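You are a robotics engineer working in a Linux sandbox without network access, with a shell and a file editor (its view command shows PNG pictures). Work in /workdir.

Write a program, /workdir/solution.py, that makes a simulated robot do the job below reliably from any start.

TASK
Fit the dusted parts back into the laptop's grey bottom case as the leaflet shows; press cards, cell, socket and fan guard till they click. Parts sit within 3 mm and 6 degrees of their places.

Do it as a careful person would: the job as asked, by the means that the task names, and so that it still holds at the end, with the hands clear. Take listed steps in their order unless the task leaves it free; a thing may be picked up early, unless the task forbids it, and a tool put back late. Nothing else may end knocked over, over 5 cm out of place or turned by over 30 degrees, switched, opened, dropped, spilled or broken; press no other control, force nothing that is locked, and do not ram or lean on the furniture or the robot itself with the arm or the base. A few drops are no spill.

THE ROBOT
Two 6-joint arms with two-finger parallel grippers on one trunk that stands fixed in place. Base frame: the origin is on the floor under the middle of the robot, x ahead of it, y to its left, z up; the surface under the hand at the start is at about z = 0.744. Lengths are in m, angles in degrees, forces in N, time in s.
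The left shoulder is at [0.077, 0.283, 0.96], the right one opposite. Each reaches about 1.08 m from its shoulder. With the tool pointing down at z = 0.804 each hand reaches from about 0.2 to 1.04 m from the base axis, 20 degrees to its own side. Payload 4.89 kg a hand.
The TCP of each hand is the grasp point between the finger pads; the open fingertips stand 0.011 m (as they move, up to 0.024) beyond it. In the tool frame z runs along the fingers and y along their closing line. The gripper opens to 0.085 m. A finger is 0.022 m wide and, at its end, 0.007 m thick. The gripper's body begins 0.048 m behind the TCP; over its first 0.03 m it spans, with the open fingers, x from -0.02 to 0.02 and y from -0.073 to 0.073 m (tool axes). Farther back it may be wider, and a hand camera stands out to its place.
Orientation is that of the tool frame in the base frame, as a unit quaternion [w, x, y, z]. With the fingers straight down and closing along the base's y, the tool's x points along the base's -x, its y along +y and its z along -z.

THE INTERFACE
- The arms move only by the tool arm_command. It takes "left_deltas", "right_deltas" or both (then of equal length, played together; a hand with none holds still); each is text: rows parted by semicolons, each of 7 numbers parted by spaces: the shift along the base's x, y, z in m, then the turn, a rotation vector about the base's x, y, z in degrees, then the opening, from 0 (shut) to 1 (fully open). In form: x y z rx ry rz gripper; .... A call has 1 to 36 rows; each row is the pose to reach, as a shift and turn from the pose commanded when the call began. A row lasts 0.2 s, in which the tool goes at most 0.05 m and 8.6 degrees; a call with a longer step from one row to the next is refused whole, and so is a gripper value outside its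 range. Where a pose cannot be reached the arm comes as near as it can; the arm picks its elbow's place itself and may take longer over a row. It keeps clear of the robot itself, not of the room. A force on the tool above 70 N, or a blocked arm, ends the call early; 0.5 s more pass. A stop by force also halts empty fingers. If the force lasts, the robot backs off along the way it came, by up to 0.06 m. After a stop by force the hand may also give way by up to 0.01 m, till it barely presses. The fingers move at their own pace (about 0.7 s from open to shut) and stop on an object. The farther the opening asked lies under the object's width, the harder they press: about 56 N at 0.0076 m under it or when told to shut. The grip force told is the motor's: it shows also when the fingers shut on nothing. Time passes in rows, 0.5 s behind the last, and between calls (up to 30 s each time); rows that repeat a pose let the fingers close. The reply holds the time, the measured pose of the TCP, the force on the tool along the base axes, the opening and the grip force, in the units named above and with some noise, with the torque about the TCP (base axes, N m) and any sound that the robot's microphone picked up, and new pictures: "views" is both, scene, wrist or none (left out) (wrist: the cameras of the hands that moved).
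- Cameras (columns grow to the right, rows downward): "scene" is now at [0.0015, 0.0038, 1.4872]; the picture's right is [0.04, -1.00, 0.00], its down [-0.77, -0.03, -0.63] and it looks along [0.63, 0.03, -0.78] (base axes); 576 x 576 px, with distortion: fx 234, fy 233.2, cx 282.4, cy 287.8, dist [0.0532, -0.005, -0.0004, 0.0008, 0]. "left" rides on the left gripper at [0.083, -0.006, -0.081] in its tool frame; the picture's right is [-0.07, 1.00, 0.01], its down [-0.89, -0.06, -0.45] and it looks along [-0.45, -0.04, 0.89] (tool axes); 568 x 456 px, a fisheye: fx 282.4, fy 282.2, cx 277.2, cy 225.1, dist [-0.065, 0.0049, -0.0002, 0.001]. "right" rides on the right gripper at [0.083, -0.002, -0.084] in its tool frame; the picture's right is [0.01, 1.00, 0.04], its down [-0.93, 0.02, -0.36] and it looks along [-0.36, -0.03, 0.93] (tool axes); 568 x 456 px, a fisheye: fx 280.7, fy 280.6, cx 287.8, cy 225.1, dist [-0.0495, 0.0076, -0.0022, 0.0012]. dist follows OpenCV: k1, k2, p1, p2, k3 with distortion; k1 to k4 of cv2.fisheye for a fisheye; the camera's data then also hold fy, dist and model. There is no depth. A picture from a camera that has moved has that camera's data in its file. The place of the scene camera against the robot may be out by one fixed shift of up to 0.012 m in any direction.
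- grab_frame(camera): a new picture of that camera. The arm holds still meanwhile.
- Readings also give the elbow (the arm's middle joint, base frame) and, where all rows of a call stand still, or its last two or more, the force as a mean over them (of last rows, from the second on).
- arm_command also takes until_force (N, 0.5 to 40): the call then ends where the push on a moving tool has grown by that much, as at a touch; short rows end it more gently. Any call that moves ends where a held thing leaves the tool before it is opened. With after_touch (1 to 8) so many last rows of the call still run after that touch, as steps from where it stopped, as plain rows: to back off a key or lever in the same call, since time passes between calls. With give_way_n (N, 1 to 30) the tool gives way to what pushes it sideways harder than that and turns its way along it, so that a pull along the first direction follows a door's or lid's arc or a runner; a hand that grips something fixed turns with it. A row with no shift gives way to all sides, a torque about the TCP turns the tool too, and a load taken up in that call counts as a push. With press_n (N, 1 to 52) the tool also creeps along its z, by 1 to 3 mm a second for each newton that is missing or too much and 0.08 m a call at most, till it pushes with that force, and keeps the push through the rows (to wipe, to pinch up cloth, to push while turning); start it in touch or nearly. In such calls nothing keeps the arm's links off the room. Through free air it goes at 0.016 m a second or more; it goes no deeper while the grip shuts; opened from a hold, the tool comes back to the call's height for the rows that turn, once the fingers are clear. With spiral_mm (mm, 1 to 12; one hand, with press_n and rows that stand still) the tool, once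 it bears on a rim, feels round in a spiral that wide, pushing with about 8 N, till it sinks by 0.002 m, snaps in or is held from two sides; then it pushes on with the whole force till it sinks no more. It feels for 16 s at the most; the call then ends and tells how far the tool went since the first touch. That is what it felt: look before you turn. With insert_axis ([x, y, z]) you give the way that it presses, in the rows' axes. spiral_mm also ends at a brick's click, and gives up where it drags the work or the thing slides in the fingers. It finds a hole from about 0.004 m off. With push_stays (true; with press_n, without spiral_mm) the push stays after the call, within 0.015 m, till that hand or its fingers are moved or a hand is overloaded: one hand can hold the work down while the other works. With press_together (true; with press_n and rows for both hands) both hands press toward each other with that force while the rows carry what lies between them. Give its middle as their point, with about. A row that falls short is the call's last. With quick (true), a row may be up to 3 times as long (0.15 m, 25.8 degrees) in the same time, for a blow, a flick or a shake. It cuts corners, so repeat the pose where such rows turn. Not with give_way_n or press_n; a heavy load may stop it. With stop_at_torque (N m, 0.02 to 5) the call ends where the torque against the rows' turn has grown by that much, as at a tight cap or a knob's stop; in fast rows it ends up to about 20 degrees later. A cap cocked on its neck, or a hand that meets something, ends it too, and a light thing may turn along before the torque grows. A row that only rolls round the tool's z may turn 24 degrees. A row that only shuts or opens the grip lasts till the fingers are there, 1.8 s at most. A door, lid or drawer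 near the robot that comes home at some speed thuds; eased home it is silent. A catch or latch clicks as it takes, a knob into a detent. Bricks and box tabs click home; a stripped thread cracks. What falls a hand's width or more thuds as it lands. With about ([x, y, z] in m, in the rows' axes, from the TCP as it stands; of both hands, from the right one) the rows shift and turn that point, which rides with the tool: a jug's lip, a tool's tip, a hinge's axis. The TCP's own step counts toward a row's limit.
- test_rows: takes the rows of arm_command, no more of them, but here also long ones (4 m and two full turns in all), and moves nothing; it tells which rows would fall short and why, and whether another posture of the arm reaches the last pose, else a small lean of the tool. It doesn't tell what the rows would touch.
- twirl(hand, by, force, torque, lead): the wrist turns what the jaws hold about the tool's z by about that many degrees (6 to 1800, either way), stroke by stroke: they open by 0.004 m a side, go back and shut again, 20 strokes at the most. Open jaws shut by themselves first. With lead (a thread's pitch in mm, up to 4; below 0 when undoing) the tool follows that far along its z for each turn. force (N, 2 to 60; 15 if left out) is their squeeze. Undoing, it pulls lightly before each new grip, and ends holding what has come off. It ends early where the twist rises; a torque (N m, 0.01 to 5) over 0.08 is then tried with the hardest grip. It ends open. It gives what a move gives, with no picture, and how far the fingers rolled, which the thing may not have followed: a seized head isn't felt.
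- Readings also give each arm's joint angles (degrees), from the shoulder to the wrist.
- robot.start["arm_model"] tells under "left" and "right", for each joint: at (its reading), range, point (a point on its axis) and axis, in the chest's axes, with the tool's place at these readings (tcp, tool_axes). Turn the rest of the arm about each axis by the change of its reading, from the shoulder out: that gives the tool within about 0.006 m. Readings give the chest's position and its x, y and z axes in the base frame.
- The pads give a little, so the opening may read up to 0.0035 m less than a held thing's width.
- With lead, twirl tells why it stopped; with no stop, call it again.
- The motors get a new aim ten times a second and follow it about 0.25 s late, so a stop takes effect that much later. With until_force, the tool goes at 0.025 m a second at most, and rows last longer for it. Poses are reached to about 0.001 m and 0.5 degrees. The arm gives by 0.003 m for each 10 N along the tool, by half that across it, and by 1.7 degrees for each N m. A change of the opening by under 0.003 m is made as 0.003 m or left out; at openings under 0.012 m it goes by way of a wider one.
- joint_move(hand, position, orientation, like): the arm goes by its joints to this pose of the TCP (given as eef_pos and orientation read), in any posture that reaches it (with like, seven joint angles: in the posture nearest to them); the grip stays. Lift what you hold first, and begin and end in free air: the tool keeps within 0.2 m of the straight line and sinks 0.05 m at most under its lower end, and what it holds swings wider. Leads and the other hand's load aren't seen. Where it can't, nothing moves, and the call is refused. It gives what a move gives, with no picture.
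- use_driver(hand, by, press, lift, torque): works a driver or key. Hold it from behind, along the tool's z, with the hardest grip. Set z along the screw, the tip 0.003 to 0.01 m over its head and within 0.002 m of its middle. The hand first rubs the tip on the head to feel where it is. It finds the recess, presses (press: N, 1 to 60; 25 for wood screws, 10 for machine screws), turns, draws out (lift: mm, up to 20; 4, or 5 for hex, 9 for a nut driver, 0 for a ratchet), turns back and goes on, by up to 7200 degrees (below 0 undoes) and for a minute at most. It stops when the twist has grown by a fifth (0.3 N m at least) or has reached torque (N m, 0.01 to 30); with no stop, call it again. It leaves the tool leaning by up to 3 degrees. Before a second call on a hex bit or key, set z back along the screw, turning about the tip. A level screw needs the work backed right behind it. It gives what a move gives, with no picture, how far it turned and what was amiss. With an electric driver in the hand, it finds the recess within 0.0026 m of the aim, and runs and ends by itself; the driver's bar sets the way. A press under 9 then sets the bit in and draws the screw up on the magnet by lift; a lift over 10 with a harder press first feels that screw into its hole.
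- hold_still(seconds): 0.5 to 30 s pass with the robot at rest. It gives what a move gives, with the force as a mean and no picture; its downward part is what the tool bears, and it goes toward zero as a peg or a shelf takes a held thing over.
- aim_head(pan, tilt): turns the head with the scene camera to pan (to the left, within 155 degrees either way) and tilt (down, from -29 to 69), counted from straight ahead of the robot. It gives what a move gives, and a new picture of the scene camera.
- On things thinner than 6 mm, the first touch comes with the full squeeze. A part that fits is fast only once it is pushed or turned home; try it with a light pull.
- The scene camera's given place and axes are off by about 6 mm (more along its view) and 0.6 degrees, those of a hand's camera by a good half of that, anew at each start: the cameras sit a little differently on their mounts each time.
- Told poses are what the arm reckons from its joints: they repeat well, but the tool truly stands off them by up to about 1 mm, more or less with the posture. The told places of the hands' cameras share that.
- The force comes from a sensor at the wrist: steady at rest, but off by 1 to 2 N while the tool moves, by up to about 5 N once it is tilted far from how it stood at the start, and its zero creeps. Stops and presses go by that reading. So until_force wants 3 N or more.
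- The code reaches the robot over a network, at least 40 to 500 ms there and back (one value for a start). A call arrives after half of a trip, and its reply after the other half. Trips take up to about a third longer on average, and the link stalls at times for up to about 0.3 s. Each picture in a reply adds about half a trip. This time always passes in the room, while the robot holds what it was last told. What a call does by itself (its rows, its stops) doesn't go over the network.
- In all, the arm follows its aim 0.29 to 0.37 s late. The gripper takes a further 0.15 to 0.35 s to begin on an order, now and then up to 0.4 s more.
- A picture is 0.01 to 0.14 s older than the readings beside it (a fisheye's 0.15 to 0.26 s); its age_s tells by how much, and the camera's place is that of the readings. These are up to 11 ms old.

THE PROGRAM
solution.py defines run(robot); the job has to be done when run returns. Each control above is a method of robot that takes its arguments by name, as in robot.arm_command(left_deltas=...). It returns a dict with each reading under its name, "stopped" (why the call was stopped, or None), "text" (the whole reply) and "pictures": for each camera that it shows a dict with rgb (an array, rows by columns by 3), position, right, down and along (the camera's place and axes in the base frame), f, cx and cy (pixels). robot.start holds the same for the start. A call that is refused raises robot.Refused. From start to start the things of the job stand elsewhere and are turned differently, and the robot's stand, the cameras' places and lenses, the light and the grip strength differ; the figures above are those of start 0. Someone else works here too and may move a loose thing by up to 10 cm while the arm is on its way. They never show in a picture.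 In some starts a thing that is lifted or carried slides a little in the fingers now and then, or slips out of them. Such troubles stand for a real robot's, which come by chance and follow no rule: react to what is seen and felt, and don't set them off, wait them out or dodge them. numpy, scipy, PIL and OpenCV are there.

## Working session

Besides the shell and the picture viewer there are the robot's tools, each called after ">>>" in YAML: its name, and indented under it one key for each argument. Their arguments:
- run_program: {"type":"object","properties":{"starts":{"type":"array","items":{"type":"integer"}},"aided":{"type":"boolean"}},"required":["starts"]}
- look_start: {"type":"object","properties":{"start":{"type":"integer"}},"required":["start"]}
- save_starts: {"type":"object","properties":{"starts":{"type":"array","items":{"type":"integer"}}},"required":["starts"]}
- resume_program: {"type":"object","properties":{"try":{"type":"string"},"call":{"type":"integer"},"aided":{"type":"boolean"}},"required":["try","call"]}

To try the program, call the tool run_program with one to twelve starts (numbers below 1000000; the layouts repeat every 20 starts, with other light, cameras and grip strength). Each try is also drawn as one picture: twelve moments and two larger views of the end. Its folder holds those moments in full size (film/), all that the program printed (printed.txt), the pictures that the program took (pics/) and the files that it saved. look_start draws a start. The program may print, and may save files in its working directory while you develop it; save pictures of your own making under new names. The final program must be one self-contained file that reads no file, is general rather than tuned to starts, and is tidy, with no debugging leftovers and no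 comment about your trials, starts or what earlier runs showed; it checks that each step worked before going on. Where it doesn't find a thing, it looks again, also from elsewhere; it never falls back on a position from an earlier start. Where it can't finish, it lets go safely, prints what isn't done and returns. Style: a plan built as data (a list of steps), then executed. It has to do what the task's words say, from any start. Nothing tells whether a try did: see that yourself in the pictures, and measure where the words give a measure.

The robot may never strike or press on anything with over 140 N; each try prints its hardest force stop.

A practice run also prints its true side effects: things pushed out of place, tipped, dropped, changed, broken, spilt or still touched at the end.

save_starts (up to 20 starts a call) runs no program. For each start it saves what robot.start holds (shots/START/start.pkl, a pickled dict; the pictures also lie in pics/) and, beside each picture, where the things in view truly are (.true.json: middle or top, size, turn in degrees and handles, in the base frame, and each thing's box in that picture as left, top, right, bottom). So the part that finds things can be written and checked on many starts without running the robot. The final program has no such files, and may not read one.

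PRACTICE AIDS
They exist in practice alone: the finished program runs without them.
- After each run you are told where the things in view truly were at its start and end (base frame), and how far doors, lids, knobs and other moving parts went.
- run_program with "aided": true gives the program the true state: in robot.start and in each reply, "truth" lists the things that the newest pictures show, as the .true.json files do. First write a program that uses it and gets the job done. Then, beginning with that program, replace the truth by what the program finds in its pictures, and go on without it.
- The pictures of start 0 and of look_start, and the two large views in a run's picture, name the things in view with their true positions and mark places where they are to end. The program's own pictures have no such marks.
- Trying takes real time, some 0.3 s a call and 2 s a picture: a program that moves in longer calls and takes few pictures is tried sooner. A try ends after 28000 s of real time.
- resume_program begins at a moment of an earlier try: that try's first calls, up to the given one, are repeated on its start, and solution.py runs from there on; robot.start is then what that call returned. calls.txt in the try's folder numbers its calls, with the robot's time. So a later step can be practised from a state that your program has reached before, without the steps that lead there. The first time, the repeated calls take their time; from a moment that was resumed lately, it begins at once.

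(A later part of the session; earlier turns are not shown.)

```bash
cd /workdir/src; cat p7*.py
```

```text
# --------------------------------------------------------------------------------------------- job

ATTEMPTS = 10
CLEARANCE = 27.0                # the height over the case's floor at which things are carried
STOPOVER = (-22, -57, 0)        # a flat place in the case, to take a new grip on a part
CALIBRATION_VIEWS = [(40, 22, 250, 0), (120, -8, 230, -70), (120, 22, 290, -40), (40, -8, 290, -80),
                     (-40, 22, 220, -70), (-120, -8, 290, -40), (-120, 22, 230, -40), (-40, -8, 250, 0)]
SIDE_VIEWS = [(65, 0, 0), (40, 45, 0), (40, -45, 0), (0, 55, 0), (0, -55, 0), (-45, 0, 0)]
FEELERS = [(0, 0)] + ring(1.3, 6)[::2] + ring(1.3, 6)[1::2]


class Ground:
    """How high things stand on the bench and what colour they are, as far as that is known."""
    PITCH, REACH = 0.5, 700

    def __init__(self, case, fitted):
        self.case = case
        self.heights = np.full((int(2 * self.REACH / self.PITCH) + 1,) * 2, TABLE_TOP, np.float32)
        self.colours = np.zeros(self.heights.shape, np.uint8)
        things = [(FITTINGS, np.eye(4)), (CASE, np.eye(4)), *((step.part, step.in_case) for step in fitted)]
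        tops = [(apply(pose, np.insert(solid.outline, 2, solid.top, 1)), NAMES.index(solid.colour))
                for shape, pose in things for solid in shape.solids]
        for top, colour in sorted(tops, key=lambda entry: entry[0][0, 2]):
            cv2.fillConvexPoly(self.heights, self.cells(top), top[0, 2])
            cv2.fillConvexPoly(self.colours, self.cells(top), colour)

    def cells(self, places):
        return np.int32((np.clip(places[..., :2], -self.REACH, self.REACH) + self.REACH) / self.PITCH + 0.5)

    def at(self, places):
        cells = self.cells(places)
        return self.heights[cells[..., 1], cells[..., 0]]

    def overlap(self, points):
        """How far the points have to rise to be clear of everything."""
        places = apply(inv(self.case), points)
        return max(0.0, np.max(self.at(places) - places[:, 2]))

    def rules_out(self, shape, pose, depth=np.inf):
        """Whether all of the shape's colours are there without it, or it would be sunk in by more than this depth."""
        (points, colours), pose = shape.patches, inv(self.case) @ pose
        columns, rows = self.cells(apply(pose, points)).T
        alike = norm(RGB[self.colours[rows, columns]] - RGB[colours]) < 60
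        return (all(alike[colours == colour].mean() > 0.5 for colour in set(colours))
                or self.heights[rows, columns].min() - pose[2, 3] > depth)

    def resting(self, part, pose):
        return raised(pose, self.overlap(apply(pose, part.hull)))

    def add_foam(self, sighting):
        """Takes whatever else shows on the tray round a part for one of the foam blocks."""
        x, y, z = (inv(self.case) @ sighting.pose)[:3, 3]
        places = level_grid(frame(x, y, z), min(2 * sighting.part.radius + 40, 130), 1)
        points, picture = apply(self.case, places.reshape(-1, 3)), sighting.picture
        strange = likeness(picture.tones(points), BARE_TRAY, shade=0.9) < 0.45
        strange[strange] = picture.shows(points[strange], [(sighting.part, sighting.pose)])
        strange = cv2.morphologyEx(np.uint8(strange).reshape(places.shape[:2]), cv2.MORPH_OPEN, np.ones((3, 3)))
        for cell in self.cells(places[(strange > 0) & (self.at(places) == TRAY_FLOOR)]):
            cv2.circle(self.heights, cell, 1, z if 0 < z < FOAM_TOP else FOAM_TOP, -1)


@dataclass
class Sighting:
    part: Part
    pose: np.ndarray
    picture: Picture
    in_view: bool = True    # else it was only glimpsed at a picture's edge


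@dataclass
class Hold:
    """One way for an arm to hold a part on its way to a goal."""
    arm: Arm
    grip: Grip
    lean: float
    taking: np.ndarray      # the tool's pose on the part as it lies
    carrying: np.ndarray    # the same once the fingers have turned the part square to them
    goal: np.ndarray
    short: float            # how much too high the fingers will come down on something when they take it
    stand: float            # the same at the goal


class Job:
    def __init__(self, robot):
        self.robot = robot
        self.arms = [Arm(robot, "left"), Arm(robot, "right")]
        self.case = None
        self.views = {}
        self.done = []
        self.last_seen = None   # where the part in work was last
        self.snags = []         # tool poses that didn't work out for it

    # Moving about

    def use(self, arm):
        if arm is not self.arm:
            self.arm.park()
            self.arm = arm
            self.case[2, 3] = arm.floor or self.case[2, 3]

    def intrusion(self, points):
        """How far the points reach into the room that the leaflet may take behind the case."""
        _, back, up = apply(inv(self.case), points).T
        return max(0.0, np.max(back - 145 - 0.55 * up))

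    def aloft(self, pose, hull, least=0.0):
        return raised(pose, max(least, self.case[2, 3] + CLEARANCE - apply(pose, hull)[:, 2].min()))

    def travel(self, target, hull, **options):
        """Takes the hand to a pose, over the parts and in front of the leaflet."""
        arm, poses = self.arm, []
        ends = self.aloft(arm.pose, hull), self.aloft(target, hull)
        route = arm.path(*ends, 0.9 * options.get("stride", 45))
        allowances = np.linspace(*(self.intrusion(apply(end, hull)) for end in ends), len(route) + 1)
        for pose, allowed in zip(route[:-1], allowances[1:]):
            pose = frame(*self.case[:3, 1] * min(0, allowed - self.intrusion(apply(pose, hull)))) @ self.aloft(pose, hull)
            inward = unit((arm.base - pose[:3, 3]) * (1, 1, 0))
            poses.append(frame(*inward * max(0, 5 - arm.posture(pose).spare_length) * 1.2) @ pose)
        stopped = arm.move(ends[0], *poses, ends[1], target, **options)
        if stopped:
            raise Trouble(stopped)
        if norm(offset(target, arm.pose)) > 12:
            self.snags.append(target)
            raise Trouble("the arm didn't get there")

    def look(self, spot, height, turn=None, lean=0, slant=10):
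        """A picture from this high over a spot. At turn 0 the camera is on the robot's side of the hand."""
        arm, hull = self.arm, self.arm.hull(WIDE)
        twist = twist_and_swing(arm.pose)[0] if turn is None else yaw_of(self.case) + 90 + turn
        options = [(stray + 3 * self.intrusion(apply(pose, hull)), pose)
                   for pose, stray in arm.viewpoints(spot, height, twist, lean, slant) if arm.reaches(pose, 15)]
        if not options:
            raise Trouble(f"the {arm.side} camera can't get there")
        self.travel(cheapest(options), hull, opening=WIDE, rest=3)
        return arm.picture()

    def approach(self, goal, hull, **options):
        """Ends above the goal, with one picture from there and one from beside it."""
        over, pictures = self.aloft(goal, hull, 18), []
        sides = [frame(*apply(frame(yaw=twist_and_swing(over)[0]), shift)) @ over for shift in SIDE_VIEWS]
        beside = min(sides, key=lambda pose: self.intrusion(apply(pose, hull)) + 1e3 * (not self.arm.reaches(pose)))
        for pose in (beside, over):
            self.travel(pose, hull, rest=3, **options)
            pictures.append(self.arm.picture())
        return pictures

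    # Finding things

    def seat(self, step, pictures, covers=()):
        """Where the part belongs, by pictures of its host. The case may have slid since it was last seen."""
        known = self.case @ step.in_case @ inv(frame(*step.seat))
        covers = [*covers, *((other.part, self.case @ other.in_case) for other in self.done if other.part is not step.host)]
        doubt = 3, 3, 0.1, 0.02, 0.02, 1.5
        seen, score, _ = fit(step.host, known, pictures, doubt, 8, covers)
        if score < 0.45:
            seen, score, _ = best_fit(fit(step.host, known @ frame(x, y), pictures, doubt, 10, covers)
                                      for x, y in itertools.product((0, -7, 7), repeat=2))
        if score < 0.3:
            raise Trouble(f"the {step.host.name} isn't where it was")
        x, y, _, _, _, turn = offset(self.case, seen @ inv(known) @ self.case)
        self.case = self.case @ frame(x, y, 0, turn)
        return seen @ frame(*step.seat)

    def survey(self, arm, wider=0):
        self.use(arm)
        side = -np.sign(arm.base[1])
        self.views[arm] = [self.look(apply(self.case, (side * x, y, 0)), 230, 0, slant=5)
                           for x, y in ((80, 50), (80, -150 - wider), (330 + wider, -150 - wider), (330 + wider, 50))]
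        return self.views[arm]

    def find_tray(self):
        for pan in (None, 0, 30, -30):
            reply = self.robot.start if pan is None else self.robot.aim_head(pan=pan, tilt=42)
            scene = Picture(reply["pictures"]["scene"], Lens())
            score, pose = Overview([scene], frame(800, 0, 750, -90), (1500, 800), 6).search(TRAY)[0]
            if score > 0.4:
                return pose
        raise Trouble("the tray isn't to be seen")

    def prepare(self):
        """Finds the case, and learns how each hand's camera sits."""
        self.case = self.find_tray()
        for arm in self.arms[::-1]:
            side = -np.sign(arm.base[1])
            pictures = self.survey(arm) + [self.look(apply(self.case, (side * x, y, 10)), 160, turn, lean, 10 + lean)
                                           for turn, lean, x, y in CALIBRATION_VIEWS]
            calibrate(pictures, apply(self.case, (side * 250, -40, 10)), 340, 0.55)
            grey = np.median(pictures[0].flattened(level_grid(self.case, 150, 4))[0], (0, 1))
            arm.lens.gain = np.float32(grey.mean() / grey)
            self.find_case(pictures[:2])

    def find_case(self, pictures):
        """Measures the case, then touches its floor to tie the camera's heights to the fingertips."""
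        arm = self.arm
        found = Overview(pictures, self.case, (480, 380), 2).search(CASE)
        rough = next((pose for _, pose in found if abs(wrap(yaw_of(pose) - yaw_of(self.case))) < 30), self.case)
        self.case, score, _ = best_fit(fit(CASE, raised(rough, height), pictures, (5, 5, 8, 0.02, 0.02, 2), 10)
                                       for height in range(-20, 21, 8))
        if score < 0.35:
            raise Trouble("the case isn't to be seen")
        touch = Grip((-20, -55, 0), 0, 30).tool()
        pictures = pictures[:1] + self.approach(self.case @ touch, arm.hull(30), opening=30)
        self.case = levelled(fit(CASE, self.case, pictures, (3, 3, 3, 0.02, 0.02, 1))[0])
        arm.move(raised(self.case @ touch, 5))
        if arm.move(raised(self.case @ touch, -4), stride=0.8, until_force=3):
            error = np.clip((arm.pose - self.case @ touch)[2, 3], -2, 2)
            arm.lens.mount = frame(*pictures[-1].told[2, :3] * error) @ arm.lens.mount
            self.case = raised(self.case, error)
        arm.floor = self.case[2, 3]

    def candidates(self, step, faces, overview, count):
        """The likeliest (face, pose) of the part, other than where something else is already fitted."""
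        taken = [self.case @ other.in_case for other in self.done if other.seat[:2] != step.seat[:2]]
        ground = Ground(self.case, self.done)
        found = [(score, face, pose) for face in faces for score, pose in overview.search(face, count + 8)
                 if all(norm((pose - place)[:2, 3]) > 10 for place in taken) and not ground.rules_out(face, pose)]
        return [entry[1:] for entry in sorted(found, key=lambda entry: -entry[0])[:count]]

    def inspect(self, step, faces, place):
        """Takes a close look for the part round this place. Gives a Sighting, or None."""
        size, spot = step.part.radius, np.r_[place[:2, 3], self.case[2, 3] + 6]
        self.use(min(self.arms, key=lambda arm: norm(arm.base - spot) - 150 * (arm is self.arm)))
        pictures = [self.look(spot, 130 + 0.7 * size, slant=slant) for slant in (3, 28)]
        overview = Overview(pictures, frame(*spot), 2 * size + 130, np.clip(size / 35, 0.8, 2))
        found = [entry for face in faces for entry in self.candidates(step, [face], overview, 3)]
        ground, best, sighting = Ground(self.case, self.done), 0.0, None
        for steep, (face, rough) in itertools.product((False, True), found):
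            if steep and best > 0.1:
                break
            pose, edges, _ = measure(face, rough, pictures, steep)
            margin = edges * np.sqrt(colour_match(face, pose, pictures)) - face.least - tilt_of(pose) / 500 * bool(face.roll)
            in_view = all(picture.shows(apply(pose, face.patches[0])).mean() > 0.45 for picture in pictures)
            margin *= 1 if in_view else 0.1
            if margin > best and not ground.rules_out(face, pose, 3.5) and (face.test is None or face.test(pose, pictures)):
                best, sighting = margin, Sighting(face, pose, pictures[0], in_view)
        return sighting

    def way_round(self, part, pose):
        """Looks at the part's sides from two opposite corners for its mark."""
        corner = (yaw_of(pose) - yaw_of(self.case)) % 90
        pictures = [self.look(pose[:3, 3], 140, corner + turn, slant=42) for turn in (45, -135)]

        def lightness(option):
            points = apply(option, part.mark)
            picture = max(pictures, key=lambda picture: unit(picture.eye - points.mean(0)) @ option[:3, 1])
            return np.percentile(picture.tones(points)[:, 0], 30)

        return max((pose @ frame(yaw=360 * n / part.folds) for n in range(part.folds)), key=lightness)

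    def places_to_look(self, step):
        """Where the part may be, the likeliest first, each with the faces that it may show there."""
        upright, every = [step.part], [step.part, *step.part.fallen]
        if self.last_seen is not None:
            yield every, self.last_seen
            spot = np.r_[self.last_seen[:2, 3], self.case[2, 3] + 6]
            nearby = Overview([self.look(spot, 240, slant=0)], frame(*spot), 420, 1.3)
            yield from ((every, pose) for _, pose in self.candidates(step, every, nearby, 3))
        for wider, faces, count in ((None, upright, 2), (0, upright, 3), (None, every, 3), (90, every, 5)):
            if wider is not None:
                for arm in sorted(self.arms, key=lambda arm: arm is not self.arm):
                    self.survey(arm, wider)
            bench = Overview(sum(self.views.values(), []), self.case @ frame(0, -40, 6), (1140, 570), 1.5)
            faces = faces if self.last_seen is None else every
            yield from ((faces, pose) for _, pose in self.candidates(step, faces, bench, count))

    def find(self, step):
        for faces, place in self.places_to_look(step):
            sighting = self.inspect(step, faces, place)
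            if sighting and not sighting.in_view:
                sighting = self.inspect(step, faces, sighting.pose)
            if sighting and sighting.in_view:
                if sighting.part.mark is not None:
                    sighting.pose = self.way_round(sighting.part, sighting.pose)
                self.last_seen = sighting.pose
                return sighting
        return None

    # Choosing a hold

    def awkwardness(self, arm, tool, opening):
        """What speaks against working with the tool at this pose; infinite if the arm can't."""
        camera_height = apply(tool, arm.camera)[2] - self.case[2, 3]
        if camera_height < 36 or tool[2, 2] > -0.2 or not arm.reaches(raised(tool, 30)):
            return np.inf
        if arm.posture(tool).wrist_height < self.case[2, 3] + 95:
            return np.inf
        cost = np.interp(camera_height, (36, 50, 100), (60, 25, 0)) + self.intrusion(apply(tool, arm.hull(opening))) / 3
        for snag in self.snags:
            apart, leaned = norm((tool - snag)[:2, 3]), norm((tool - snag)[:3, 2])
            if apart < 40 and abs(tool[:3, 1] @ snag[:3, 1]) > 0.9:
                cost += 10 + 40 * np.exp(-(apart / 7) ** 2 - (leaned / 0.3) ** 2)
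        return cost

    def best_hold(self, sighting, goal, ground, lowest, best):
        """The hold that best suits both where the part lies and the goal, as (cost, hold), unless the one given costs less."""
        part, pose = sighting.part, sighting.pose
        turns = range(0, 360, 360 // part.folds) if part.mark is None else [0]
        ways = [(grip.cost + 0.7 * max(abs(lean) - grip.lean, 3 * (grip.lean - abs(lean))) + 6 * abs(cant) + 5 * abs(share),
                 grip, lean, share * grip.play, cant)
                for grip in part.grips for lean in range(-60, 61, 4) for cant in (0, -3, 3, -6, 6)
                for share in ((0, -0.5, 0.5, -1, 1) if grip.play else (0,))]
        for least, grip, lean, slide, cant in sorted(ways, key=lambda way: way[0]):
            if least >= lowest:
                break
            square, canted = grip.tool(lean, slide), grip.tool(lean, slide, cant)
            if abs((goal @ square)[2, 1]) > 0.2:
                continue
            stand = ground.overlap(apply(goal @ square, hand_room(grip.width, RELEASE_GAP)))
            for taking in (frame(yaw=turn) @ canted for turn in turns):
                short = ground.overlap(apply(pose @ taking, hand_room(grip.width, FINGER_GAP)))
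                cramped = least + 5 * stand + 8 * short + 70 * (short > grip.spare_depth(lean) - 0.3)
                for arm, flip in itertools.product(self.arms, (frame(), frame(yaw=180))) if cramped < lowest else ():
                    ends = pose @ taking @ flip, raised(goal @ square @ flip, stand)
                    cost = cramped + 3 * (arm is not self.arm) + sum(self.awkwardness(arm, end, grip.width) for end in ends)
                    if cost < lowest:
                        cost += (norm(arm.way(arm.pose, ends[0])[1]) + norm(arm.way(*ends)[1])) / 100
                    if cost < lowest:
                        best, lowest = Hold(arm, grip, lean, taking @ flip, square @ flip, goal, short, stand), cost
        return lowest, best

    def choose(self, sighting, seat):
        """How to take the part: to its seat if that goes well, else to the stopover, rolling it if it has fallen over."""
        part, ground = sighting.part, Ground(self.case, self.done)
        ground.add_foam(sighting)
        stopover = self.case @ frame(*STOPOVER)
        rolled = (ground.resting(part, stopover @ frame(yaw=yaw, roll=part.roll)) for yaw in range(0, 360, 30))
        cost, hold = np.inf, None
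        for goal in rolled if part.roll else [seat]:
            cost, hold = self.best_hold(sighting, goal, ground, cost, hold)
        if norm((stopover - sighting.pose)[:2, 3]) > 20:
            cost, hold = self.best_hold(sighting, ground.resting(part, stopover), ground, cost - 50, hold)
        if hold is None:
            raise Trouble("it is out of reach")
        return hold

    # Handling a part

    def pick(self, sighting, hold):
        """Grips the part and lifts it. Gives its pose on the tool."""
        arm, width, pose = hold.arm, hold.grip.width, sighting.pose
        self.use(arm)
        pictures = self.approach(pose @ hold.taking, arm.hull(width + FINGER_GAP), opening=width + FINGER_GAP)
        pose, score, _ = fit(sighting.part, pose, pictures, (1.5, 1.5, 1, 0.7, 0.7, 3), 7)
        if score < 0.45:
            raise Trouble("it has been moved")
        goal = pose @ hold.taking
        self.snags.append(goal)
        arm.move(pose @ raised(hold.taking, 14))
        for _ in range(3):
            if arm.move(goal, stride=2.5, until_force=4) or (arm.pose - goal)[2, 3] < 0.6:
                break
        if (arm.pose - goal)[2, 3] > max(hold.grip.spare_depth(hold.lean), hold.short + 1.2):
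            raise Trouble("something is in the fingers' way")
        arm.move(opening=width - 7)
        if not (arm.holding and -3.6 < arm.width - width < 1.5):
            raise Trouble("the fingers missed it")
        error = offset(goal, arm.pose) * (1, 0, 1, 0, 1, 0)
        if arm.move(raised(arm.pose, 15), stride=5, until_force=15) or not arm.holding:
            raise Trouble("it didn't come up")
        self.snags.pop()
        return inv(hold.carrying @ nudge(error))

    def in_hand(self, part, hold, held, pictures):
        """The part's pose on the tool. It may have slid, sunk or swung between the fingers."""
        def doubt(slide, sink, swing):
            if part.radius > 60:
                return 3, 3, 3, 4, 4, 3
            return (0.2, slide, sink, swing, 0.7, 0.7) if hold.grip.across == 0 else (slide, 0.2, sink, 0.7, swing, 0.7)

        pictures = [picture.in_tool_frame() for picture in pictures]
        pose, score, count = fit(part, held, pictures, doubt(1, 0.2, 1.5), 6)
        if score < 0.5 or norm(offset(held, pose) / (1, 1, 1, 2, 2, 2)) > 1:
            tip = frame(z=fingertip(hold.grip.width))
            slips = [tip @ frame(x, 0, z, 0, swing) @ inv(tip) for x in (0, -4, 4) for z in (0, 2) for swing in (0, -12, 12)]
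            other = best_fit(fit(part, slip @ held, pictures, doubt(3, 1.5, 6), 8) for slip in slips)
            pose, score, count = other if other[1] > score + 0.06 else (pose, score, count)
        if score < 0.3 and count > 50:
            raise Trouble("it has shifted in the fingers")
        return pose

    def lower(self, goal):
        """Comes straight down towards the goal till something is touched. Tells how high over it that was."""
        if not self.arm.move(raised(goal, 10), stride=5, until_force=6):
            self.arm.move(raised(goal, -3), stride=1.3, until_force=4)
        return (self.arm.pose - goal)[2, 3]

    def place(self, step, hold, held, hull):
        """Sets the part into its seat, feeling round for it where it comes down on a pin or bracket."""
        arm, stops = hold.arm, []
        for feelers in (FEELERS[:1], FEELERS):
            pictures = self.approach(self.case @ step.in_case @ inv(held), hull, stride=30)
            held = self.in_hand(step.part, hold, held, pictures)
            for picture in pictures:
                picture.riders.append((step.part, held))
            goal = self.seat(step, pictures) @ inv(held)
            for shift in feelers:
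                height = self.lower(frame(*shift) @ goal)
                if height < max(step.slack, hold.stand + 1.5) or not arm.holding:
                    return
                stops.append((height, frame(*shift) @ goal))
                arm.move(raised(arm.pose, 4))
        self.lower(cheapest(stops))

    def set_down(self):
        """Lowers what the hand holds till it is borne by something."""
        arm = self.arm
        if arm.holding:
            arm.move(raised(arm.pose, self.case[2, 3] + TABLE_TOP - arm.pose[2, 3]), stride=2, until_force=4)

    def let_go(self):
        self.arm.move(opening=self.arm.width + RELEASE_GAP)
        self.arm.move(raised(self.arm.pose, 18), stride=6)

    def transfer(self, step, sighting):
        """Moves the part. If it went to its seat, gives the tool's pose on it, else None."""
        seat = self.case @ step.in_case
        hold = self.choose(sighting, seat)
        held = self.pick(sighting, hold)
        hull = np.vstack([hold.arm.hull(hold.grip.width), apply(held, sighting.part.hull)])
        for arm in self.arms:
            arm.clicked = False
        try:
            if hold.goal is seat:
                self.place(step, hold, held, hull)
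            else:
                self.travel(self.aloft(hold.goal @ inv(held), hull), hull, stride=30)
                self.set_down()
        finally:
            self.last_seen = hold.arm.pose @ held
        self.let_go()
        return hold.carrying if hold.goal is seat else None

    def check(self, step, tool):
        """Looks at the part in its seat. Gives its pose and the seat's."""
        part, expected = step.part, self.case @ step.in_case
        pictures = self.approach(expected @ tool, self.arm.hull(WIDE), opening=WIDE)
        seat = self.seat(step, pictures, [(part, expected)])
        pose, score, _ = fit(part, seat, pictures, (3, 3, 3, 3, 3, 4), 7)
        if score < 0.5:
            pose, score, _ = measure(part, seat, pictures)
        if score < 0.42:
            raise Trouble("it isn't in its seat")
        return pose, seat

    def press(self, part, pose):
        """Pushes down on the part, harder bit by bit, till it clicks."""
        options = []
        for arm, grip, flip, lean in itertools.product(self.arms, part.press, (0, 180), range(-20, 21, 4)):
            goal = levelled(pose) @ grip.tool(lean) @ frame(yaw=flip)
            effort = abs(lean) + 8 * (arm is not self.arm) + norm(arm.way(arm.pose, goal)[1]) / 100
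            options.append((effort + self.awkwardness(arm, goal, grip.width) / 2, (arm, grip, goal)))
        arm, grip, goal = cheapest(options)
        self.use(arm)
        self.travel(raised(goal, 6), arm.hull(grip.width), opening=grip.width, rest=2)
        arm.move(raised(goal, -3), stride=2, until_force=4)
        pushed = np.zeros(3)
        while not arm.clicked and arm.force[2] < 55 and pushed[2] > -40:
            push = np.r_[np.clip(arm.force[:2] * 0.15, -1, 1), -3 if arm.force[2] < 42 else -1.5]
            pushed += push
            stopped = arm.move(frame(*push) @ arm.pose)
            if stopped and "left the tool" not in stopped:
                break
        arm.move(frame(*-pushed) @ arm.pose, frame(*-pushed) @ raised(arm.pose, 12), stride=8)

    def clicked(self):
        return any(arm.clicked for arm in self.arms)

    def finish(self, step, tool):
        """Checks the part in its seat, and presses it home if it is one that clicks."""
        if step.part.press and self.clicked():
            return
        pose, seat = self.check(step, tool)
        if not step.sits(pose, seat, 1.5 if step.part.press else 1):
            raise Trouble("it doesn't sit right")
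        if step.part.press:
            self.press(step.part, pose)
            if not self.clicked():
                raise Trouble("it didn't click")

    def attempt(self, step, sighting):
        """One go at bringing the part home. Tells whether it is."""
        upright = sighting.part is step.part
        if upright and not step.part.press and step.sits(sighting.pose, self.case @ step.in_case):
            return True
        tool = self.transfer(step, sighting)
        if tool is not None:
            self.finish(step, tool)
        return tool is not None

    def carry_out(self, step):
        self.last_seen, self.snags = None, []
        for _ in range(ATTEMPTS):
            try:
                sighting = self.find(step)
                if sighting is None:
                    print(f"The {step.part.name} isn't to be seen.")
                    break
                if self.attempt(step, sighting):
                    self.done.append(step)
                    return
            except Trouble as trouble:
                print(f"The {step.part.name}: {trouble}.")
                self.set_down()
                self.let_go()
        raise Trouble(f"the {step.part.name} couldn't be fitted")


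def run(robot):
    job = Job(robot)
    try:
        job.prepare()
        for step in PLAN:
            job.carry_out(step)
    except Trouble as trouble:
        print(f"Stopped: {trouble}. Not fitted:", ", ".join(step.part.name for step in PLAN if step not in job.done))
    job.arm.park()
```

```bash
cd /workdir/src; cat p1*.py p2_*.py p2x*.py p3*.py
```

```text
"""Fits the parts of a stripped laptop back into its bottom case.

Every part is described as a few coloured solids. The hand cameras find a part by these colours and
measure its pose by these edges. PLAN lists the leaflet's steps; Job carries them out and checks each.
Lengths are in millimetres, angles in degrees, poses are 4 x 4 matrices.
"""
import copy
import itertools
from collections import namedtuple
from dataclasses import dataclass
from functools import cached_property, lru_cache

import cv2
import numpy as np
from scipy.optimize import least_squares
from scipy.spatial.transform import Rotation


# ---------------------------------------------------------------------------------------- geometry

def frame(x=0.0, y=0.0, z=0.0, yaw=0.0, pitch=0.0, roll=0.0):
    angles = np.radians([yaw, pitch, roll])
    (cy, cp, cr), (sy, sp, sr) = np.cos(angles), np.sin(angles)
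    return np.array([[cy * cp, cy * sp * sr - sy * cr, cy * sp * cr + sy * sr, x],
                     [sy * cp, sy * sp * sr + cy * cr, sy * sp * cr - cy * sr, y],
                     [-sp, cp * sr, cp * cr, z], [0, 0, 0, 1]])


def nudge(change):
    """The poses for six-vectors of a shift and a rotation vector."""
    change = np.array(change, float)
    pose = np.zeros(change.shape[:-1] + (4, 4))
    pose[..., :3, :3] = Rotation.from_rotvec(change[..., 3:], degrees=True).as_matrix()
    pose[..., :3, 3] = change[..., :3]
    pose[..., 3, 3] = 1
    return pose


def offset(origin, pose):
    """The six-vector that leads from one pose to another, in the axes of the first."""
    step = inv(origin) @ pose
    return np.r_[step[:3, 3], Rotation.from_matrix(step[:3, :3]).as_rotvec(degrees=True)]


def apply(pose, points):
    return np.asarray(points) @ np.swapaxes(pose[..., :3, :3], -1, -2) + (
        pose[:3, 3] if pose.ndim == 2 else pose[:, None, :3, 3])


def raised(pose, height):
    return frame(z=height) @ pose


def yaw_of(pose):
    return np.degrees(np.arctan2(-pose[0, 1], pose[1, 1]))


def tilt_of(pose):
    return np.degrees(np.arccos(min(1.0, abs(pose[2, 2]))))


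def levelled(pose):
    return frame(*pose[:3, 3], yaw_of(pose))


def corners(middle, width, depth):
    return middle + np.array([(-1, -1, 0), (1, -1, 0), (1, 1, 0), (-1, 1, 0)]) * (width / 2, depth / 2, 0)


def ring(radius, count):
    return [(radius * np.cos(angle), radius * np.sin(angle)) for angle in np.arange(count) * 2 * np.pi / count]


def wrap(angle):
    return (angle + 180) % 360 - 180


def norm(vectors):
    return np.linalg.norm(vectors, axis=-1)


def unit(vectors):
    return vectors / (norm(vectors)[..., None] + 1e-12)


def cheapest(options):
    return min(options, key=lambda option: option[0])[1]


inv = np.linalg.inv
DOWN = frame(pitch=180)


# ------------------------------------------------------------------------------------------ shapes

COLOURS = {
    "any": (np.nan,) * 3, "black": (36, 36, 36), "dark": (62, 62, 62), "grey": (120, 120, 122),
    "steel": (165, 165, 165), "light": (185, 185, 185), "white": (220, 220, 215),
    "green": (58, 105, 58), "blue": (65, 110, 180), "red": (190, 60, 75), "gold": (200, 165, 85),
    "yellow": (215, 170, 45), "copper": (195, 130, 70), "tray": (85, 125, 170),
}
NAMES = list(COLOURS)
BARE_TRAY = NAMES.index("tray")
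RGB = np.array(list(COLOURS.values()), np.float32)
FLANK_SHADE = np.array([0.85 if name in ("steel", "gold", "copper") else 0.5 for name in NAMES])


@dataclass
class Solid:
    """An upright prism over a convex outline that runs anticlockwise."""
    outline: np.ndarray
    bottom: float
    top: float
    colour: str
    sharp: bool = True


def prism(outline, z, colour, sharp=True):
    """z is (bottom, top), or one height for a flat mark."""
    bottom, top = z if np.ndim(z) else (z, z)
    return [Solid(np.array(outline, float), bottom, top, colour, sharp)]


def box(x, y, width, depth, z, colour, sharp=True):
    """Boxes at every pairing of the x and y given."""
    rim = corners(0, width, depth)[:, :2]
    return [prism(rim + at, z, colour, sharp)[0] for at in itertools.product(np.ravel(x), np.ravel(y))]


def disc(x, y, diameter, z, colour, sharp=True):
    count = int(np.clip(diameter * 1.2, 8, 32))
    rim = np.array(ring(diameter / 2 / np.cos(np.pi / count), count))
    return [prism(rim + at, z, colour, sharp)[0] for at in itertools.product(np.ravel(x), np.ravel(y))]


def bar(start, end, width, z, colour):
    start, end = np.array(start, float), np.array(end, float)
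    side = unit(end - start)[::-1] * (-width / 2, width / 2)
    return prism([start - side, end - side, end + side, start + side], z, colour)


def brackets(x, y, width, depth, leg, z, colour, wall=2.0):
    """Four corner brackets round a part of this width and depth."""
    width, depth, sides = width + 0.8, depth + 0.8, np.array([-0.5, 0.5])
    return (box(x + sides * (width + wall), y + sides * (depth + wall - leg), wall, leg + wall, z, colour, False)
            + box(x + sides * (width - leg), y + sides * (depth + wall), leg, wall, z, colour, False))


class Shape:
    """A rigid thing made of solids, with its origin under its middle. It looks the same from above in folds turns."""

    def __init__(self, name, *groups, folds=1):
        self.name, self.folds = name, folds
        self.solids = [solid for group in groups for solid in group]
        self.colour = np.array([NAMES.index(solid.colour) for solid in self.solids])
        self.top = np.array([solid.top + 1e-3 * (n + 1) for n, solid in enumerate(self.solids)])
        rims = np.vstack([solid.outline for solid in self.solids])
        self.low, self.high = rims.min(0), rims.max(0)
        self.radius = norm(rims).max()
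        self.height = self.top.max()
        self.hull = np.array(list(itertools.product(*zip((*self.low, 0), (*self.high, self.height)))))
        self.extent = np.hypot(self.radius, max(self.height, *(-solid.bottom for solid in self.solids)))
        planes, self.first_plane, edges = [], [], []
        spacing = np.clip(self.radius / 18, 1.5, 4.5)
        for n, solid in enumerate(self.solids):
            self.first_plane.append(len(planes))
            planes += [(0, 0, 1, self.top[n]), (0, 0, -1, -solid.bottom)]
            for start, end in zip(solid.outline, np.roll(solid.outline, -1, 0)):
                way = unit(end - start)
                planes.append((way[1], -way[0], 0, way[1] * start[0] - way[0] * start[1]))
                count = max(1, round(norm(end - start) / spacing))
                edges += [(*(start + (end - start) * (k + 0.5) / count), solid.top, *way, 0, n)
                          for k in range(count) if solid.sharp]
        self.planes = np.array(planes, np.float32)
        edges = np.reshape(edges, (-1, 7))
        self.edge_points, self.edge_ways, self.edge_solid = edges[:, :3], edges[:, 3:6], edges[:, 6].astype(int)

    def cast(self, eye, points):
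        """For rays from the eye through the points: how far they get, and the solid they meet (or -1)."""
        slope = self.planes[:, :3] @ np.float32(unit(points - eye)).T + np.float32(1e-12)
        cross = np.float32(self.planes[:, 3] - self.planes[:, :3] @ eye)[:, None] / slope
        spans = list(zip(self.first_plane, self.first_plane[1:] + [len(slope)]))
        entries, exits = np.where(slope < 0, cross, 0), np.where(slope > 0, cross, np.inf)
        enter = np.array([entries[a:b].max(0) for a, b in spans])
        leave = np.array([exits[a:b].min(0) for a, b in spans])
        enter[enter > leave] = np.inf
        depth = enter.min(0)
        return depth, np.where(np.isfinite(depth), enter.argmin(0), -1)

    def edges_seen(self, eye, among):
        """The edge samples that show from the eye, and the change of colour across each (NaN: unknown)."""
        points, solids = self.edge_points[among], self.edge_solid[among]
        across = unit(np.cross(points - eye, self.edge_ways[among]))
        shows, shades, colours = False, [], []
        for side in (-0.35, 0.35):
            depth, solid = self.cast(eye, points + side * across)
            depth = np.where(solid < 0, 0, depth)
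            shows = shows | ((solid == solids) & (abs(depth - norm(points - eye)) < 1.5))
            flank = eye[2] + depth * unit(points + side * across - eye)[:, 2] < self.top[solid] - 0.02
            colours.append(np.where(solid < 0, 0, self.colour[solid]))
            shades.append(RGB[colours[-1]] * np.where(flank, FLANK_SHADE[colours[-1]], 1)[:, None])
        change = shades[1] - shades[0]
        shows &= ~(norm(change) < 5) & (colours[0] + colours[1] > 0)
        return among[shows], across[shows], change[shows]

    @cached_property
    def outline(self):
        """A few plain edge samples of the view from above."""
        among, _, change = self.edges_seen(np.array([0, 0, 30 * self.radius]), np.arange(len(self.edge_solid)))
        among = among[~(norm(change) < 60)]
        return np.random.default_rng(0).permutation(among)[:int(40 + self.radius)]

    @cached_property
    def patches(self):
        """Points on the upper faces and their colours; small patches get more than their share."""
        rng = np.random.default_rng(0)
        eye = np.array([0, 0, 30 * self.radius])
        aims = np.c_[rng.uniform(self.low, self.high, (3000, 2)), np.zeros(3000)]
        depth, solid = self.cast(eye, aims)
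        colour = np.where(solid < 0, 0, self.colour[solid])
        for shift in ((0.8, 0.8, 0), (-0.8, -0.8, 0)):
            beside = self.cast(eye, aims + shift)[1]
            colour[(beside < 0) | (self.colour[beside] != colour)] = 0
        chosen = np.concatenate([np.flatnonzero(colour == c)[:round(np.sqrt((colour == c).mean()) * (25 + self.radius / 2))]
                                 for c in range(1, len(NAMES))])
        return eye + depth[chosen, None] * unit(aims[chosen] - eye), colour[chosen]

    @cached_property
    def surround(self):
        """Points on a ring just outside the shape."""
        rim = corners((*(self.low + self.high) / 2, 0), *self.high - self.low + 9)
        return np.linspace(rim, np.roll(rim, 1, 0), 5, endpoint=False).reshape(-1, 3)


# ------------------------------------------------------------------------------------------- grips

WIDE = 85.0
FINGER_WIDTH = 22.0
FINGER_GAP = 6.0        # how much wider than a part the fingers open to take it
RELEASE_GAP = 4.0       # and to let go of it
EDGE_LEAN = 24          # the fingers' ends are bevelled, so thin edges are taken with a corner of the pads


def fingertip(opening):
    """How far the fingertips stand beyond the TCP."""
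    return np.sqrt(57.5 ** 2 - (opening / 2 - 5.5) ** 2) - 33


def gripper_shape(opening):
    """What the fingers hide, in the tool frame."""
    tip, sides = fingertip(opening), np.array([-1, 1])
    return Shape("gripper", box(0, sides * (opening / 2 + 7.5), 24, 16, (tip - 45, tip + 1), "any", False),
                 box(0, sides * (opening / 2 + 19), 42, 42, (-75, tip - 38), "any", False),
                 box(0, 0, 44, 120, (-75, -38), "any", False))


@lru_cache
def hand_room(width, gap):
    """Points round the room that the hand needs to open by a gap from this width, in the tool frame."""
    across = np.linspace(-FINGER_WIDTH / 2, FINGER_WIDTH / 2, 10)
    points = [*itertools.product((-20, 20), np.linspace(-1, 1, 12) * (width / 2 + 30), [fingertip(width) - 38]),
              *itertools.product((-52, 52), (-30, 0, 30), (-78, -110))]
    for out in np.arange(1.2, 14 + gap / 2, 2.2):
        end = fingertip(width) - 4 * (out > 7.1 + gap / 2)
        rim = [(x, end) for x in across] + [(x, end - up) for x in across[[0, -1]] for up in range(3, 19, 3)]
        points += [(x, side * (width / 2 + out), z) for x, z in rim for side in (-1, 1)]
    return np.array(points)


@dataclass(frozen=True)
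class Grip:
    """Two faces of a part that the fingers can pinch, or a place to press on, in the part's axes."""
    at: tuple               # the middle between the faces' upper edges
    across: float           # the heading of the closing line
    width: float = 0.0
    bite: float = 0.0       # how far the fingertips go below the upper edges
    play: float = 0.0       # how far the fingers may go along the faces
    cost: float = 0.0
    lean: float = 0.0       # the lean that suits it best
    inset: float = 0.4      # where the middle lies under leaning fingers: 0 at their lowest corner, 1 where they leave it

    def depth(self, lean):
        """How far the fingers' lowest corner goes below the upper edges."""
        return self.bite + min(FINGER_WIDTH / 2 * np.sin(np.radians(abs(lean))), self.bite / 4)

    def spare_depth(self, lean):
        """How much higher the fingers may stop and still hold."""
        return self.depth(lean) - np.interp(abs(lean), (16, 22), (2.9, 1.2))

    def tool(self, lean=0, slide=0.0, cant=0):
        """The tool's pose. It leans about the closing line, slides along the faces and cants across them."""
        angle, depth = np.radians(abs(lean)), self.depth(lean)
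        along, rise = FINGER_WIDTH / 2 * np.cos(angle), FINGER_WIDTH / 2 * np.sin(angle)
        overhang = max(0.0, along - self.inset * depth / (np.tan(angle) + 1e-9))
        return (frame(*self.at, self.across - 90, 0, cant) @ frame(slide + np.sign(lean) * overhang, 0, rise - depth, 0, -lean)
                @ DOWN @ frame(z=-fingertip(self.width)))


def by_edges(width, depth, top, costs=(0, 0)):
    """The two grips on a thin plate."""
    return (Grip((0, 0, top), 0, width, 3.1, depth / 4, costs[0], EDGE_LEAN),
            Grip((0, 0, top), 90, depth, 3.1, width / 4, costs[1], EDGE_LEAN))


def on_top(top, opening=0.0):
    return Grip((0, 0, top), 0, opening), Grip((0, 0, top), 90, opening)


class Part(Shape):
    """A shape to be handled.

    press tells where to push it till it clicks. mark holds points of a light patch on the one side that
    tells its like turns apart. fallen holds the shapes that it shows when it lies on another face; each
    of these comes nearer to upright when it is rolled about its x by roll. least is the score from which
    it counts as seen, if it also passes its test.
    """

    def __init__(self, name, *groups, grips, folds=1, press=(), mark=None, fallen=(), roll=0, least=0.44, test=None):
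        super().__init__(name, *groups, folds=folds)
        self.grips, self.press, self.mark, self.fallen, self.roll = grips, press, mark, fallen, roll
        self.least, self.test = least, test


# ------------------------------------------------------------------------------------------- parts

def pins(places, z):
    return [solid for x, y in places for solid in disc(x, y, 8.9, (0, z), "light") + disc(x, y, 3, (z, 8), "gold", False)]


def eyelets(places):
    return [solid for x, y in places for solid in disc(x, y, 9, 1.6, "gold") + disc(x, y, 4.3, 1.6, "any")]


def card_slot(x, y, width, depth):
    return (box(x, y, width - 4.4, depth - 6.3, (1.6, 3.6), "dark")
            + box(x, y - depth / 2 - 2.3, width - 10, 4, (1.6, 4.2), "white")
            + brackets(x, y, width, depth, 5, (1.6, 6.2), "white"))


def card_back(name, width, depth, top, colour, least=0.44):
    return [Part(name + ", upside down", box(0, 0, width, depth, (0, top), colour),
                 box(0, 0, width - 5, depth - 7, (top, top + 0.6), "black", colour != "black"),
                 grips=by_edges(width, depth, top), folds=2, roll=108, least=least)]


def block(name, width, depth, height, colour, *marks, least=0.56, **options):
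    """A part that has fallen over and shows as a plain block."""
    grips = Grip((0, 0, height), 0, width, 5, play=7), Grip((0, 0, height), 90, depth, 5, play=7)
    return Part(name, box(0, 0, width, depth, (0, height), colour), *marks, grips=grips, roll=90, least=least, **options)


def shows_plus(pose, pictures):
    """Whether the cell shows its plus sign: four dark spots on a ring near its middle."""
    for picture, middle in itertools.product(pictures, [(0, 0)] + ring(0.8, 6) + ring(1.6, 12)):
        points = apply(pose @ frame(*middle, 3), np.insert(ring(2.2, 24), 2, 0, 1))
        waves = abs(np.fft.rfft(picture.tones(points)[:, 0]))
        if waves[4] > max(0.33, 1.5 * waves[[2, 3, 5, 6]].max()):
            return True
    return False


TABLE_TOP, TRAY_FLOOR, TRAY_RIM, FOAM_TOP = -10.5, -4.5, -1.5, 5.0      # over the case's floor
TRAY = Shape("tray", box(0, -42, 850, 340, 0, "tray"), box(0, 0, 330, 228, 0, "grey"))
CASE = Shape(
    "case", box(0, 0, 400, 252, TRAY_FLOOR, "tray", False), box(0, 0, 325.8, 223.8, (TRAY_FLOOR, 0), "grey"),
    box((-164, 164), 0, 2.2, 228, (TRAY_FLOOR, 7), "grey"), box(0, (-113, 113), 330, 2.2, (TRAY_FLOOR, 7), "grey"),
    box((-68, -43, 12, 52, 92), (15, 75), 9.8, 21.8, (0, 2.1), "light"), box(148, 36, 9.8, 21.8, (0, 2.1), "light"),
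    box(-124, 98, 57.7, 11.7, (0, 1.1), "light"), box(range(-154, -92, 4), 109.5, 2.2, 3, 0.1, "black"),
    pins([(-75, 97), (99, 62), (-38, 1), (127, 12), (127, 60)], 2.1),
    box(-54, -17.5, 26, 5, (0, 4), "white"), box(50.5, -50, 5, 42, (0, 4), "black"))
FITTINGS = Shape(
    "fittings", box(0, -42, 850, 340, TRAY_FLOOR, "tray"), brackets(0, 0, 330, 228, 30, 3, "white", wall=4),
    box((-423, 423), -42, 5, 340, TRAY_RIM, "tray"), box(0, (-210, 126), 850, 5, TRAY_RIM, "tray"),
    *[brackets(*bay, 5, "grey") for bay in ((-124, 52, 54, 54, 10), (141, 93, 18, 14, 5), (-54, -49, 200, 54, 10),
                                            (105, -50, 100, 70, 10), (-112, -97, 56, 16, 5), (112, -99, 56, 16, 5))])

MAINBOARD = Part(
    "mainboard", box(0, 0, 190, 110, (0, 1.6), "green"), eyelets([(-87, 47), (87, 12), (-50, -49)]),
    box(-55, 22, 35.9, 35.9, (1.6, 3.6), "white"), brackets(-55, 22, 35, 35, 7.5, (1.6, 7), "white"),
    disc(-55, (-4, 48), 6.7, (1.6, 7.6), "gold"), disc(-55, (-4, 48), 3, (7.6, 15), "steel", False),
    card_slot(22, 32, 68, 30), card_slot(22, -24, 68, 30), card_slot(-72, -32, 30, 27), card_slot(79, -24, 22, 42),
    disc(79, 37, 23, (1.6, 3.2), "dark"), brackets(79, 37, 20, 20, 4.5, (1.6, 6), "dark"),
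    box(-32, -30, 18, 26, (1.6, 10), "dark", False), box(np.linspace(-40.4, -23.6, 7), -30, 1.2, 26, (10, 12.4), "steel"),
    grips=(Grip((-32, -30, 12.4), 90, 26, 7.5), Grip((-32, -30, 12.4), 0, 18, 5, cost=8)))
PROCESSOR = Part(
    "processor", box(0, 0, 35, 35, (0, 3), "green"), box(0, 0, 14.8, 10.9, (3, 3.8), "steel"),
    prism([(-17, -17), (-10.2, -17), (-17, -10.2)], 3.1, "yellow"), grips=by_edges(35, 35, 3),
    fallen=[Part("processor, upside down", box(0, 0, 35, 35, (0, 2.6), "green", False), box(0, 0, 33, 33, (2.6, 3.8), "yellow"),
                 grips=by_edges(35, 35, 2.6), folds=4, roll=108)])
FAN = Part(
    "fan", box(0, 0, 54, 54, (0, 9.5), "dark"), disc(0, 0, 47.5, 9.5, "black"),
    disc(0, 0, 18.3, 9.5, "grey"), disc(0, 0, 13.7, 9.5, "light"), folds=4, mark=np.linspace((-20, 27, 6), (20, 27, 6), 21),
    grips=(Grip((0, 0, 9.5), 90, 54, 5.5, play=10), Grip((0, 0, 9.5), 0, 54, 5, play=10, cost=4)))
GUARD = Part(
    "fan guard", box(0, 0, 58, 58, (4, 5), "steel"), disc(0, 0, 33.3, 5, "any"), folds=4, press=on_top(5, 38), least=0.58,
    grips=(Grip((0, 0, 5), 90, 58, 5, play=10), Grip((0, 0, 5), 0, 58, 4.7, play=10, cost=4)))
PIPE_BENDS = [(-62.6, 25), (-1.5, 25), (8, 19.5), (16.3, 3.3), (25.5, -1), (56.3, -1)]
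PIPE = Part(
    "heat pipe", box(-34.3, 25, 57.7, 13.9, (0, 10.4), "any", False),
    box(46.4, -1, 12.1, 61.8, (8.8, 9.8), "steel"), disc(46.4, (-27, 25), 4.5, 9.8, "any"),
    box(46.4, -1, 29.9, 29.9, (8.8, 10.4), "copper"),
    *[bar(start, end, 8, (10.4, 12.5), "copper") for start, end in zip(PIPE_BENDS, PIPE_BENDS[1:])],
    grips=(Grip((-22, 25, 10.4), 90, 14, 4.7, play=8), Grip((46.4, -1, 9.8), 90, 62, 5, play=4, cost=8)))
MEMORY = Part(
    "memory card", box(0, 0, 68, 30, (0, 2), "blue"), box(0, -13.45, 63, 3, 2, "gold"),
    box((-24, -9, 9, 24), 2, 11.3, 13.3, (2, 2.4), "black"), grips=by_edges(68, 30, 2, (8, 0)), press=on_top(2.4),
    fallen=card_back("memory card", 68, 30, 2, "blue"))
CELL_GRIPS = [Grip((0, 0, 3), across, 20, 4.3, inset=0.12) for across in (0, 90)]
CELL = Part(
    "cell", disc(0, 0, 19.6, (0, 3), "steel"), folds=24, grips=CELL_GRIPS, press=on_top(3), least=0.38, test=shows_plus,
    fallen=[Part("cell, upside down", disc(0, 0, 20, (0, 2), "steel"), folds=24, grips=CELL_GRIPS, roll=114, least=0.44,
                 test=lambda pose, pictures: not shows_plus(pose, pictures))])
FLASH = Part(
    "flash card", box(0, 0, 22, 42, (0, 2), "black"), box(0, -19.4, 18, 3, 2, "gold"), box(0, 8, 15, 17, (2, 3), "white"),
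    grips=by_edges(22, 42, 2), press=on_top(3), fallen=card_back("flash card", 22, 42, 2, "black", 0.5))
WIRELESS = Part(
    "wireless card", box(0, 0, 30, 27, (0, 2), "red"), box(0, -12, 26, 3, 2, "gold"), box(0, 2, 22, 17, (2, 3), "steel"),
    grips=by_edges(30, 27, 2), press=on_top(3), fallen=card_back("wireless card", 30, 27, 2, "red"))
SOCKET = Part(
    "socket", box(-6, 0, 6, 13.9, (0, 12), "yellow"), box(3, 0, 12, 14, (0, 12), "steel"), press=on_top(12), least=0.54,
    grips=(Grip((0, 0, 12), 0, 18, 6, play=7), Grip((0, 0, 12), 90, 14, 6, play=7, cost=4)),
    fallen=[block("socket, on its left side", 18, 12, 14, "yellow", box(3, 1, 12, 10, 14, "steel")),
            block("socket, on its right side", 18, 12, 14, "yellow", box(-3, 1, 12, 10, 14, "steel")),
            block("socket, on its back", 14, 12, 18, "yellow", box(0, 1, 14, 10, 18, "steel")),
            block("socket, on its front", 14, 12, 18, "yellow", folds=2),
            block("socket, upside down", 18, 14, 12, "yellow", folds=2)])
PORTS = Part(
    "port board", box(0, 0, 36, 62, (0, 1.6), "green"), eyelets([(-10, -24), (-10, 24)]),
    box(9, (-11, 11), 16.9, 13.9, (1.6, 9.1), "steel"),
    grips=(Grip((9, 0, 9.1), 90, 36, 5.5), Grip((9, 0, 9.1), 0, 17, 5, cost=5)))
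DISK = Part(
    "disk", box(2.5, 0, 95, 69.8, (0, 7), "light"), box(-47.5, 0, 5, 69.8, (0, 7), "dark"),
    box(28.2, -19.9, 8, 8, 7, "dark"), box(0, 0, 3.7, 25.8, (7, 18.8), "blue"), grips=(Grip((0, 0, 18.8), 0, 4, 8),))
BATTERY = Part(
    "battery", box(0, 0, 199.6, 53.6, (0, 11.5), "black"), box(-48, -2, 80.2, 36.2, 12.2, "white"),
    box(0, 24.9, 24.1, 4.6, 12.2, "gold"), grips=(Grip((0, 0, 11.5), 90, 54, 6.5, play=24),))
SPEAKER = Part(
    "speaker", box(0, 0, 55.5, 15.5, (0, 10), "black"), box(0, 0, 30.1, 11.1, (10, 10.5), "grey"),
    disc((-22, 22), 0, 6.6, (10, 10.5), "blue"), folds=2,
    grips=(Grip((0, 0, 10), 0, 56, 5, play=7), Grip((0, 0, 10), 90, 16, 4.5, play=14, cost=8)),
    fallen=[block("speaker, on its side", 56, 10.2, 15.6, "black", folds=2, mark=[(-22, 5.3, 8), (22, 5.3, 8)]),
            block("speaker, upside down", 56, 15.6, 10.5, "black", folds=2)])
```

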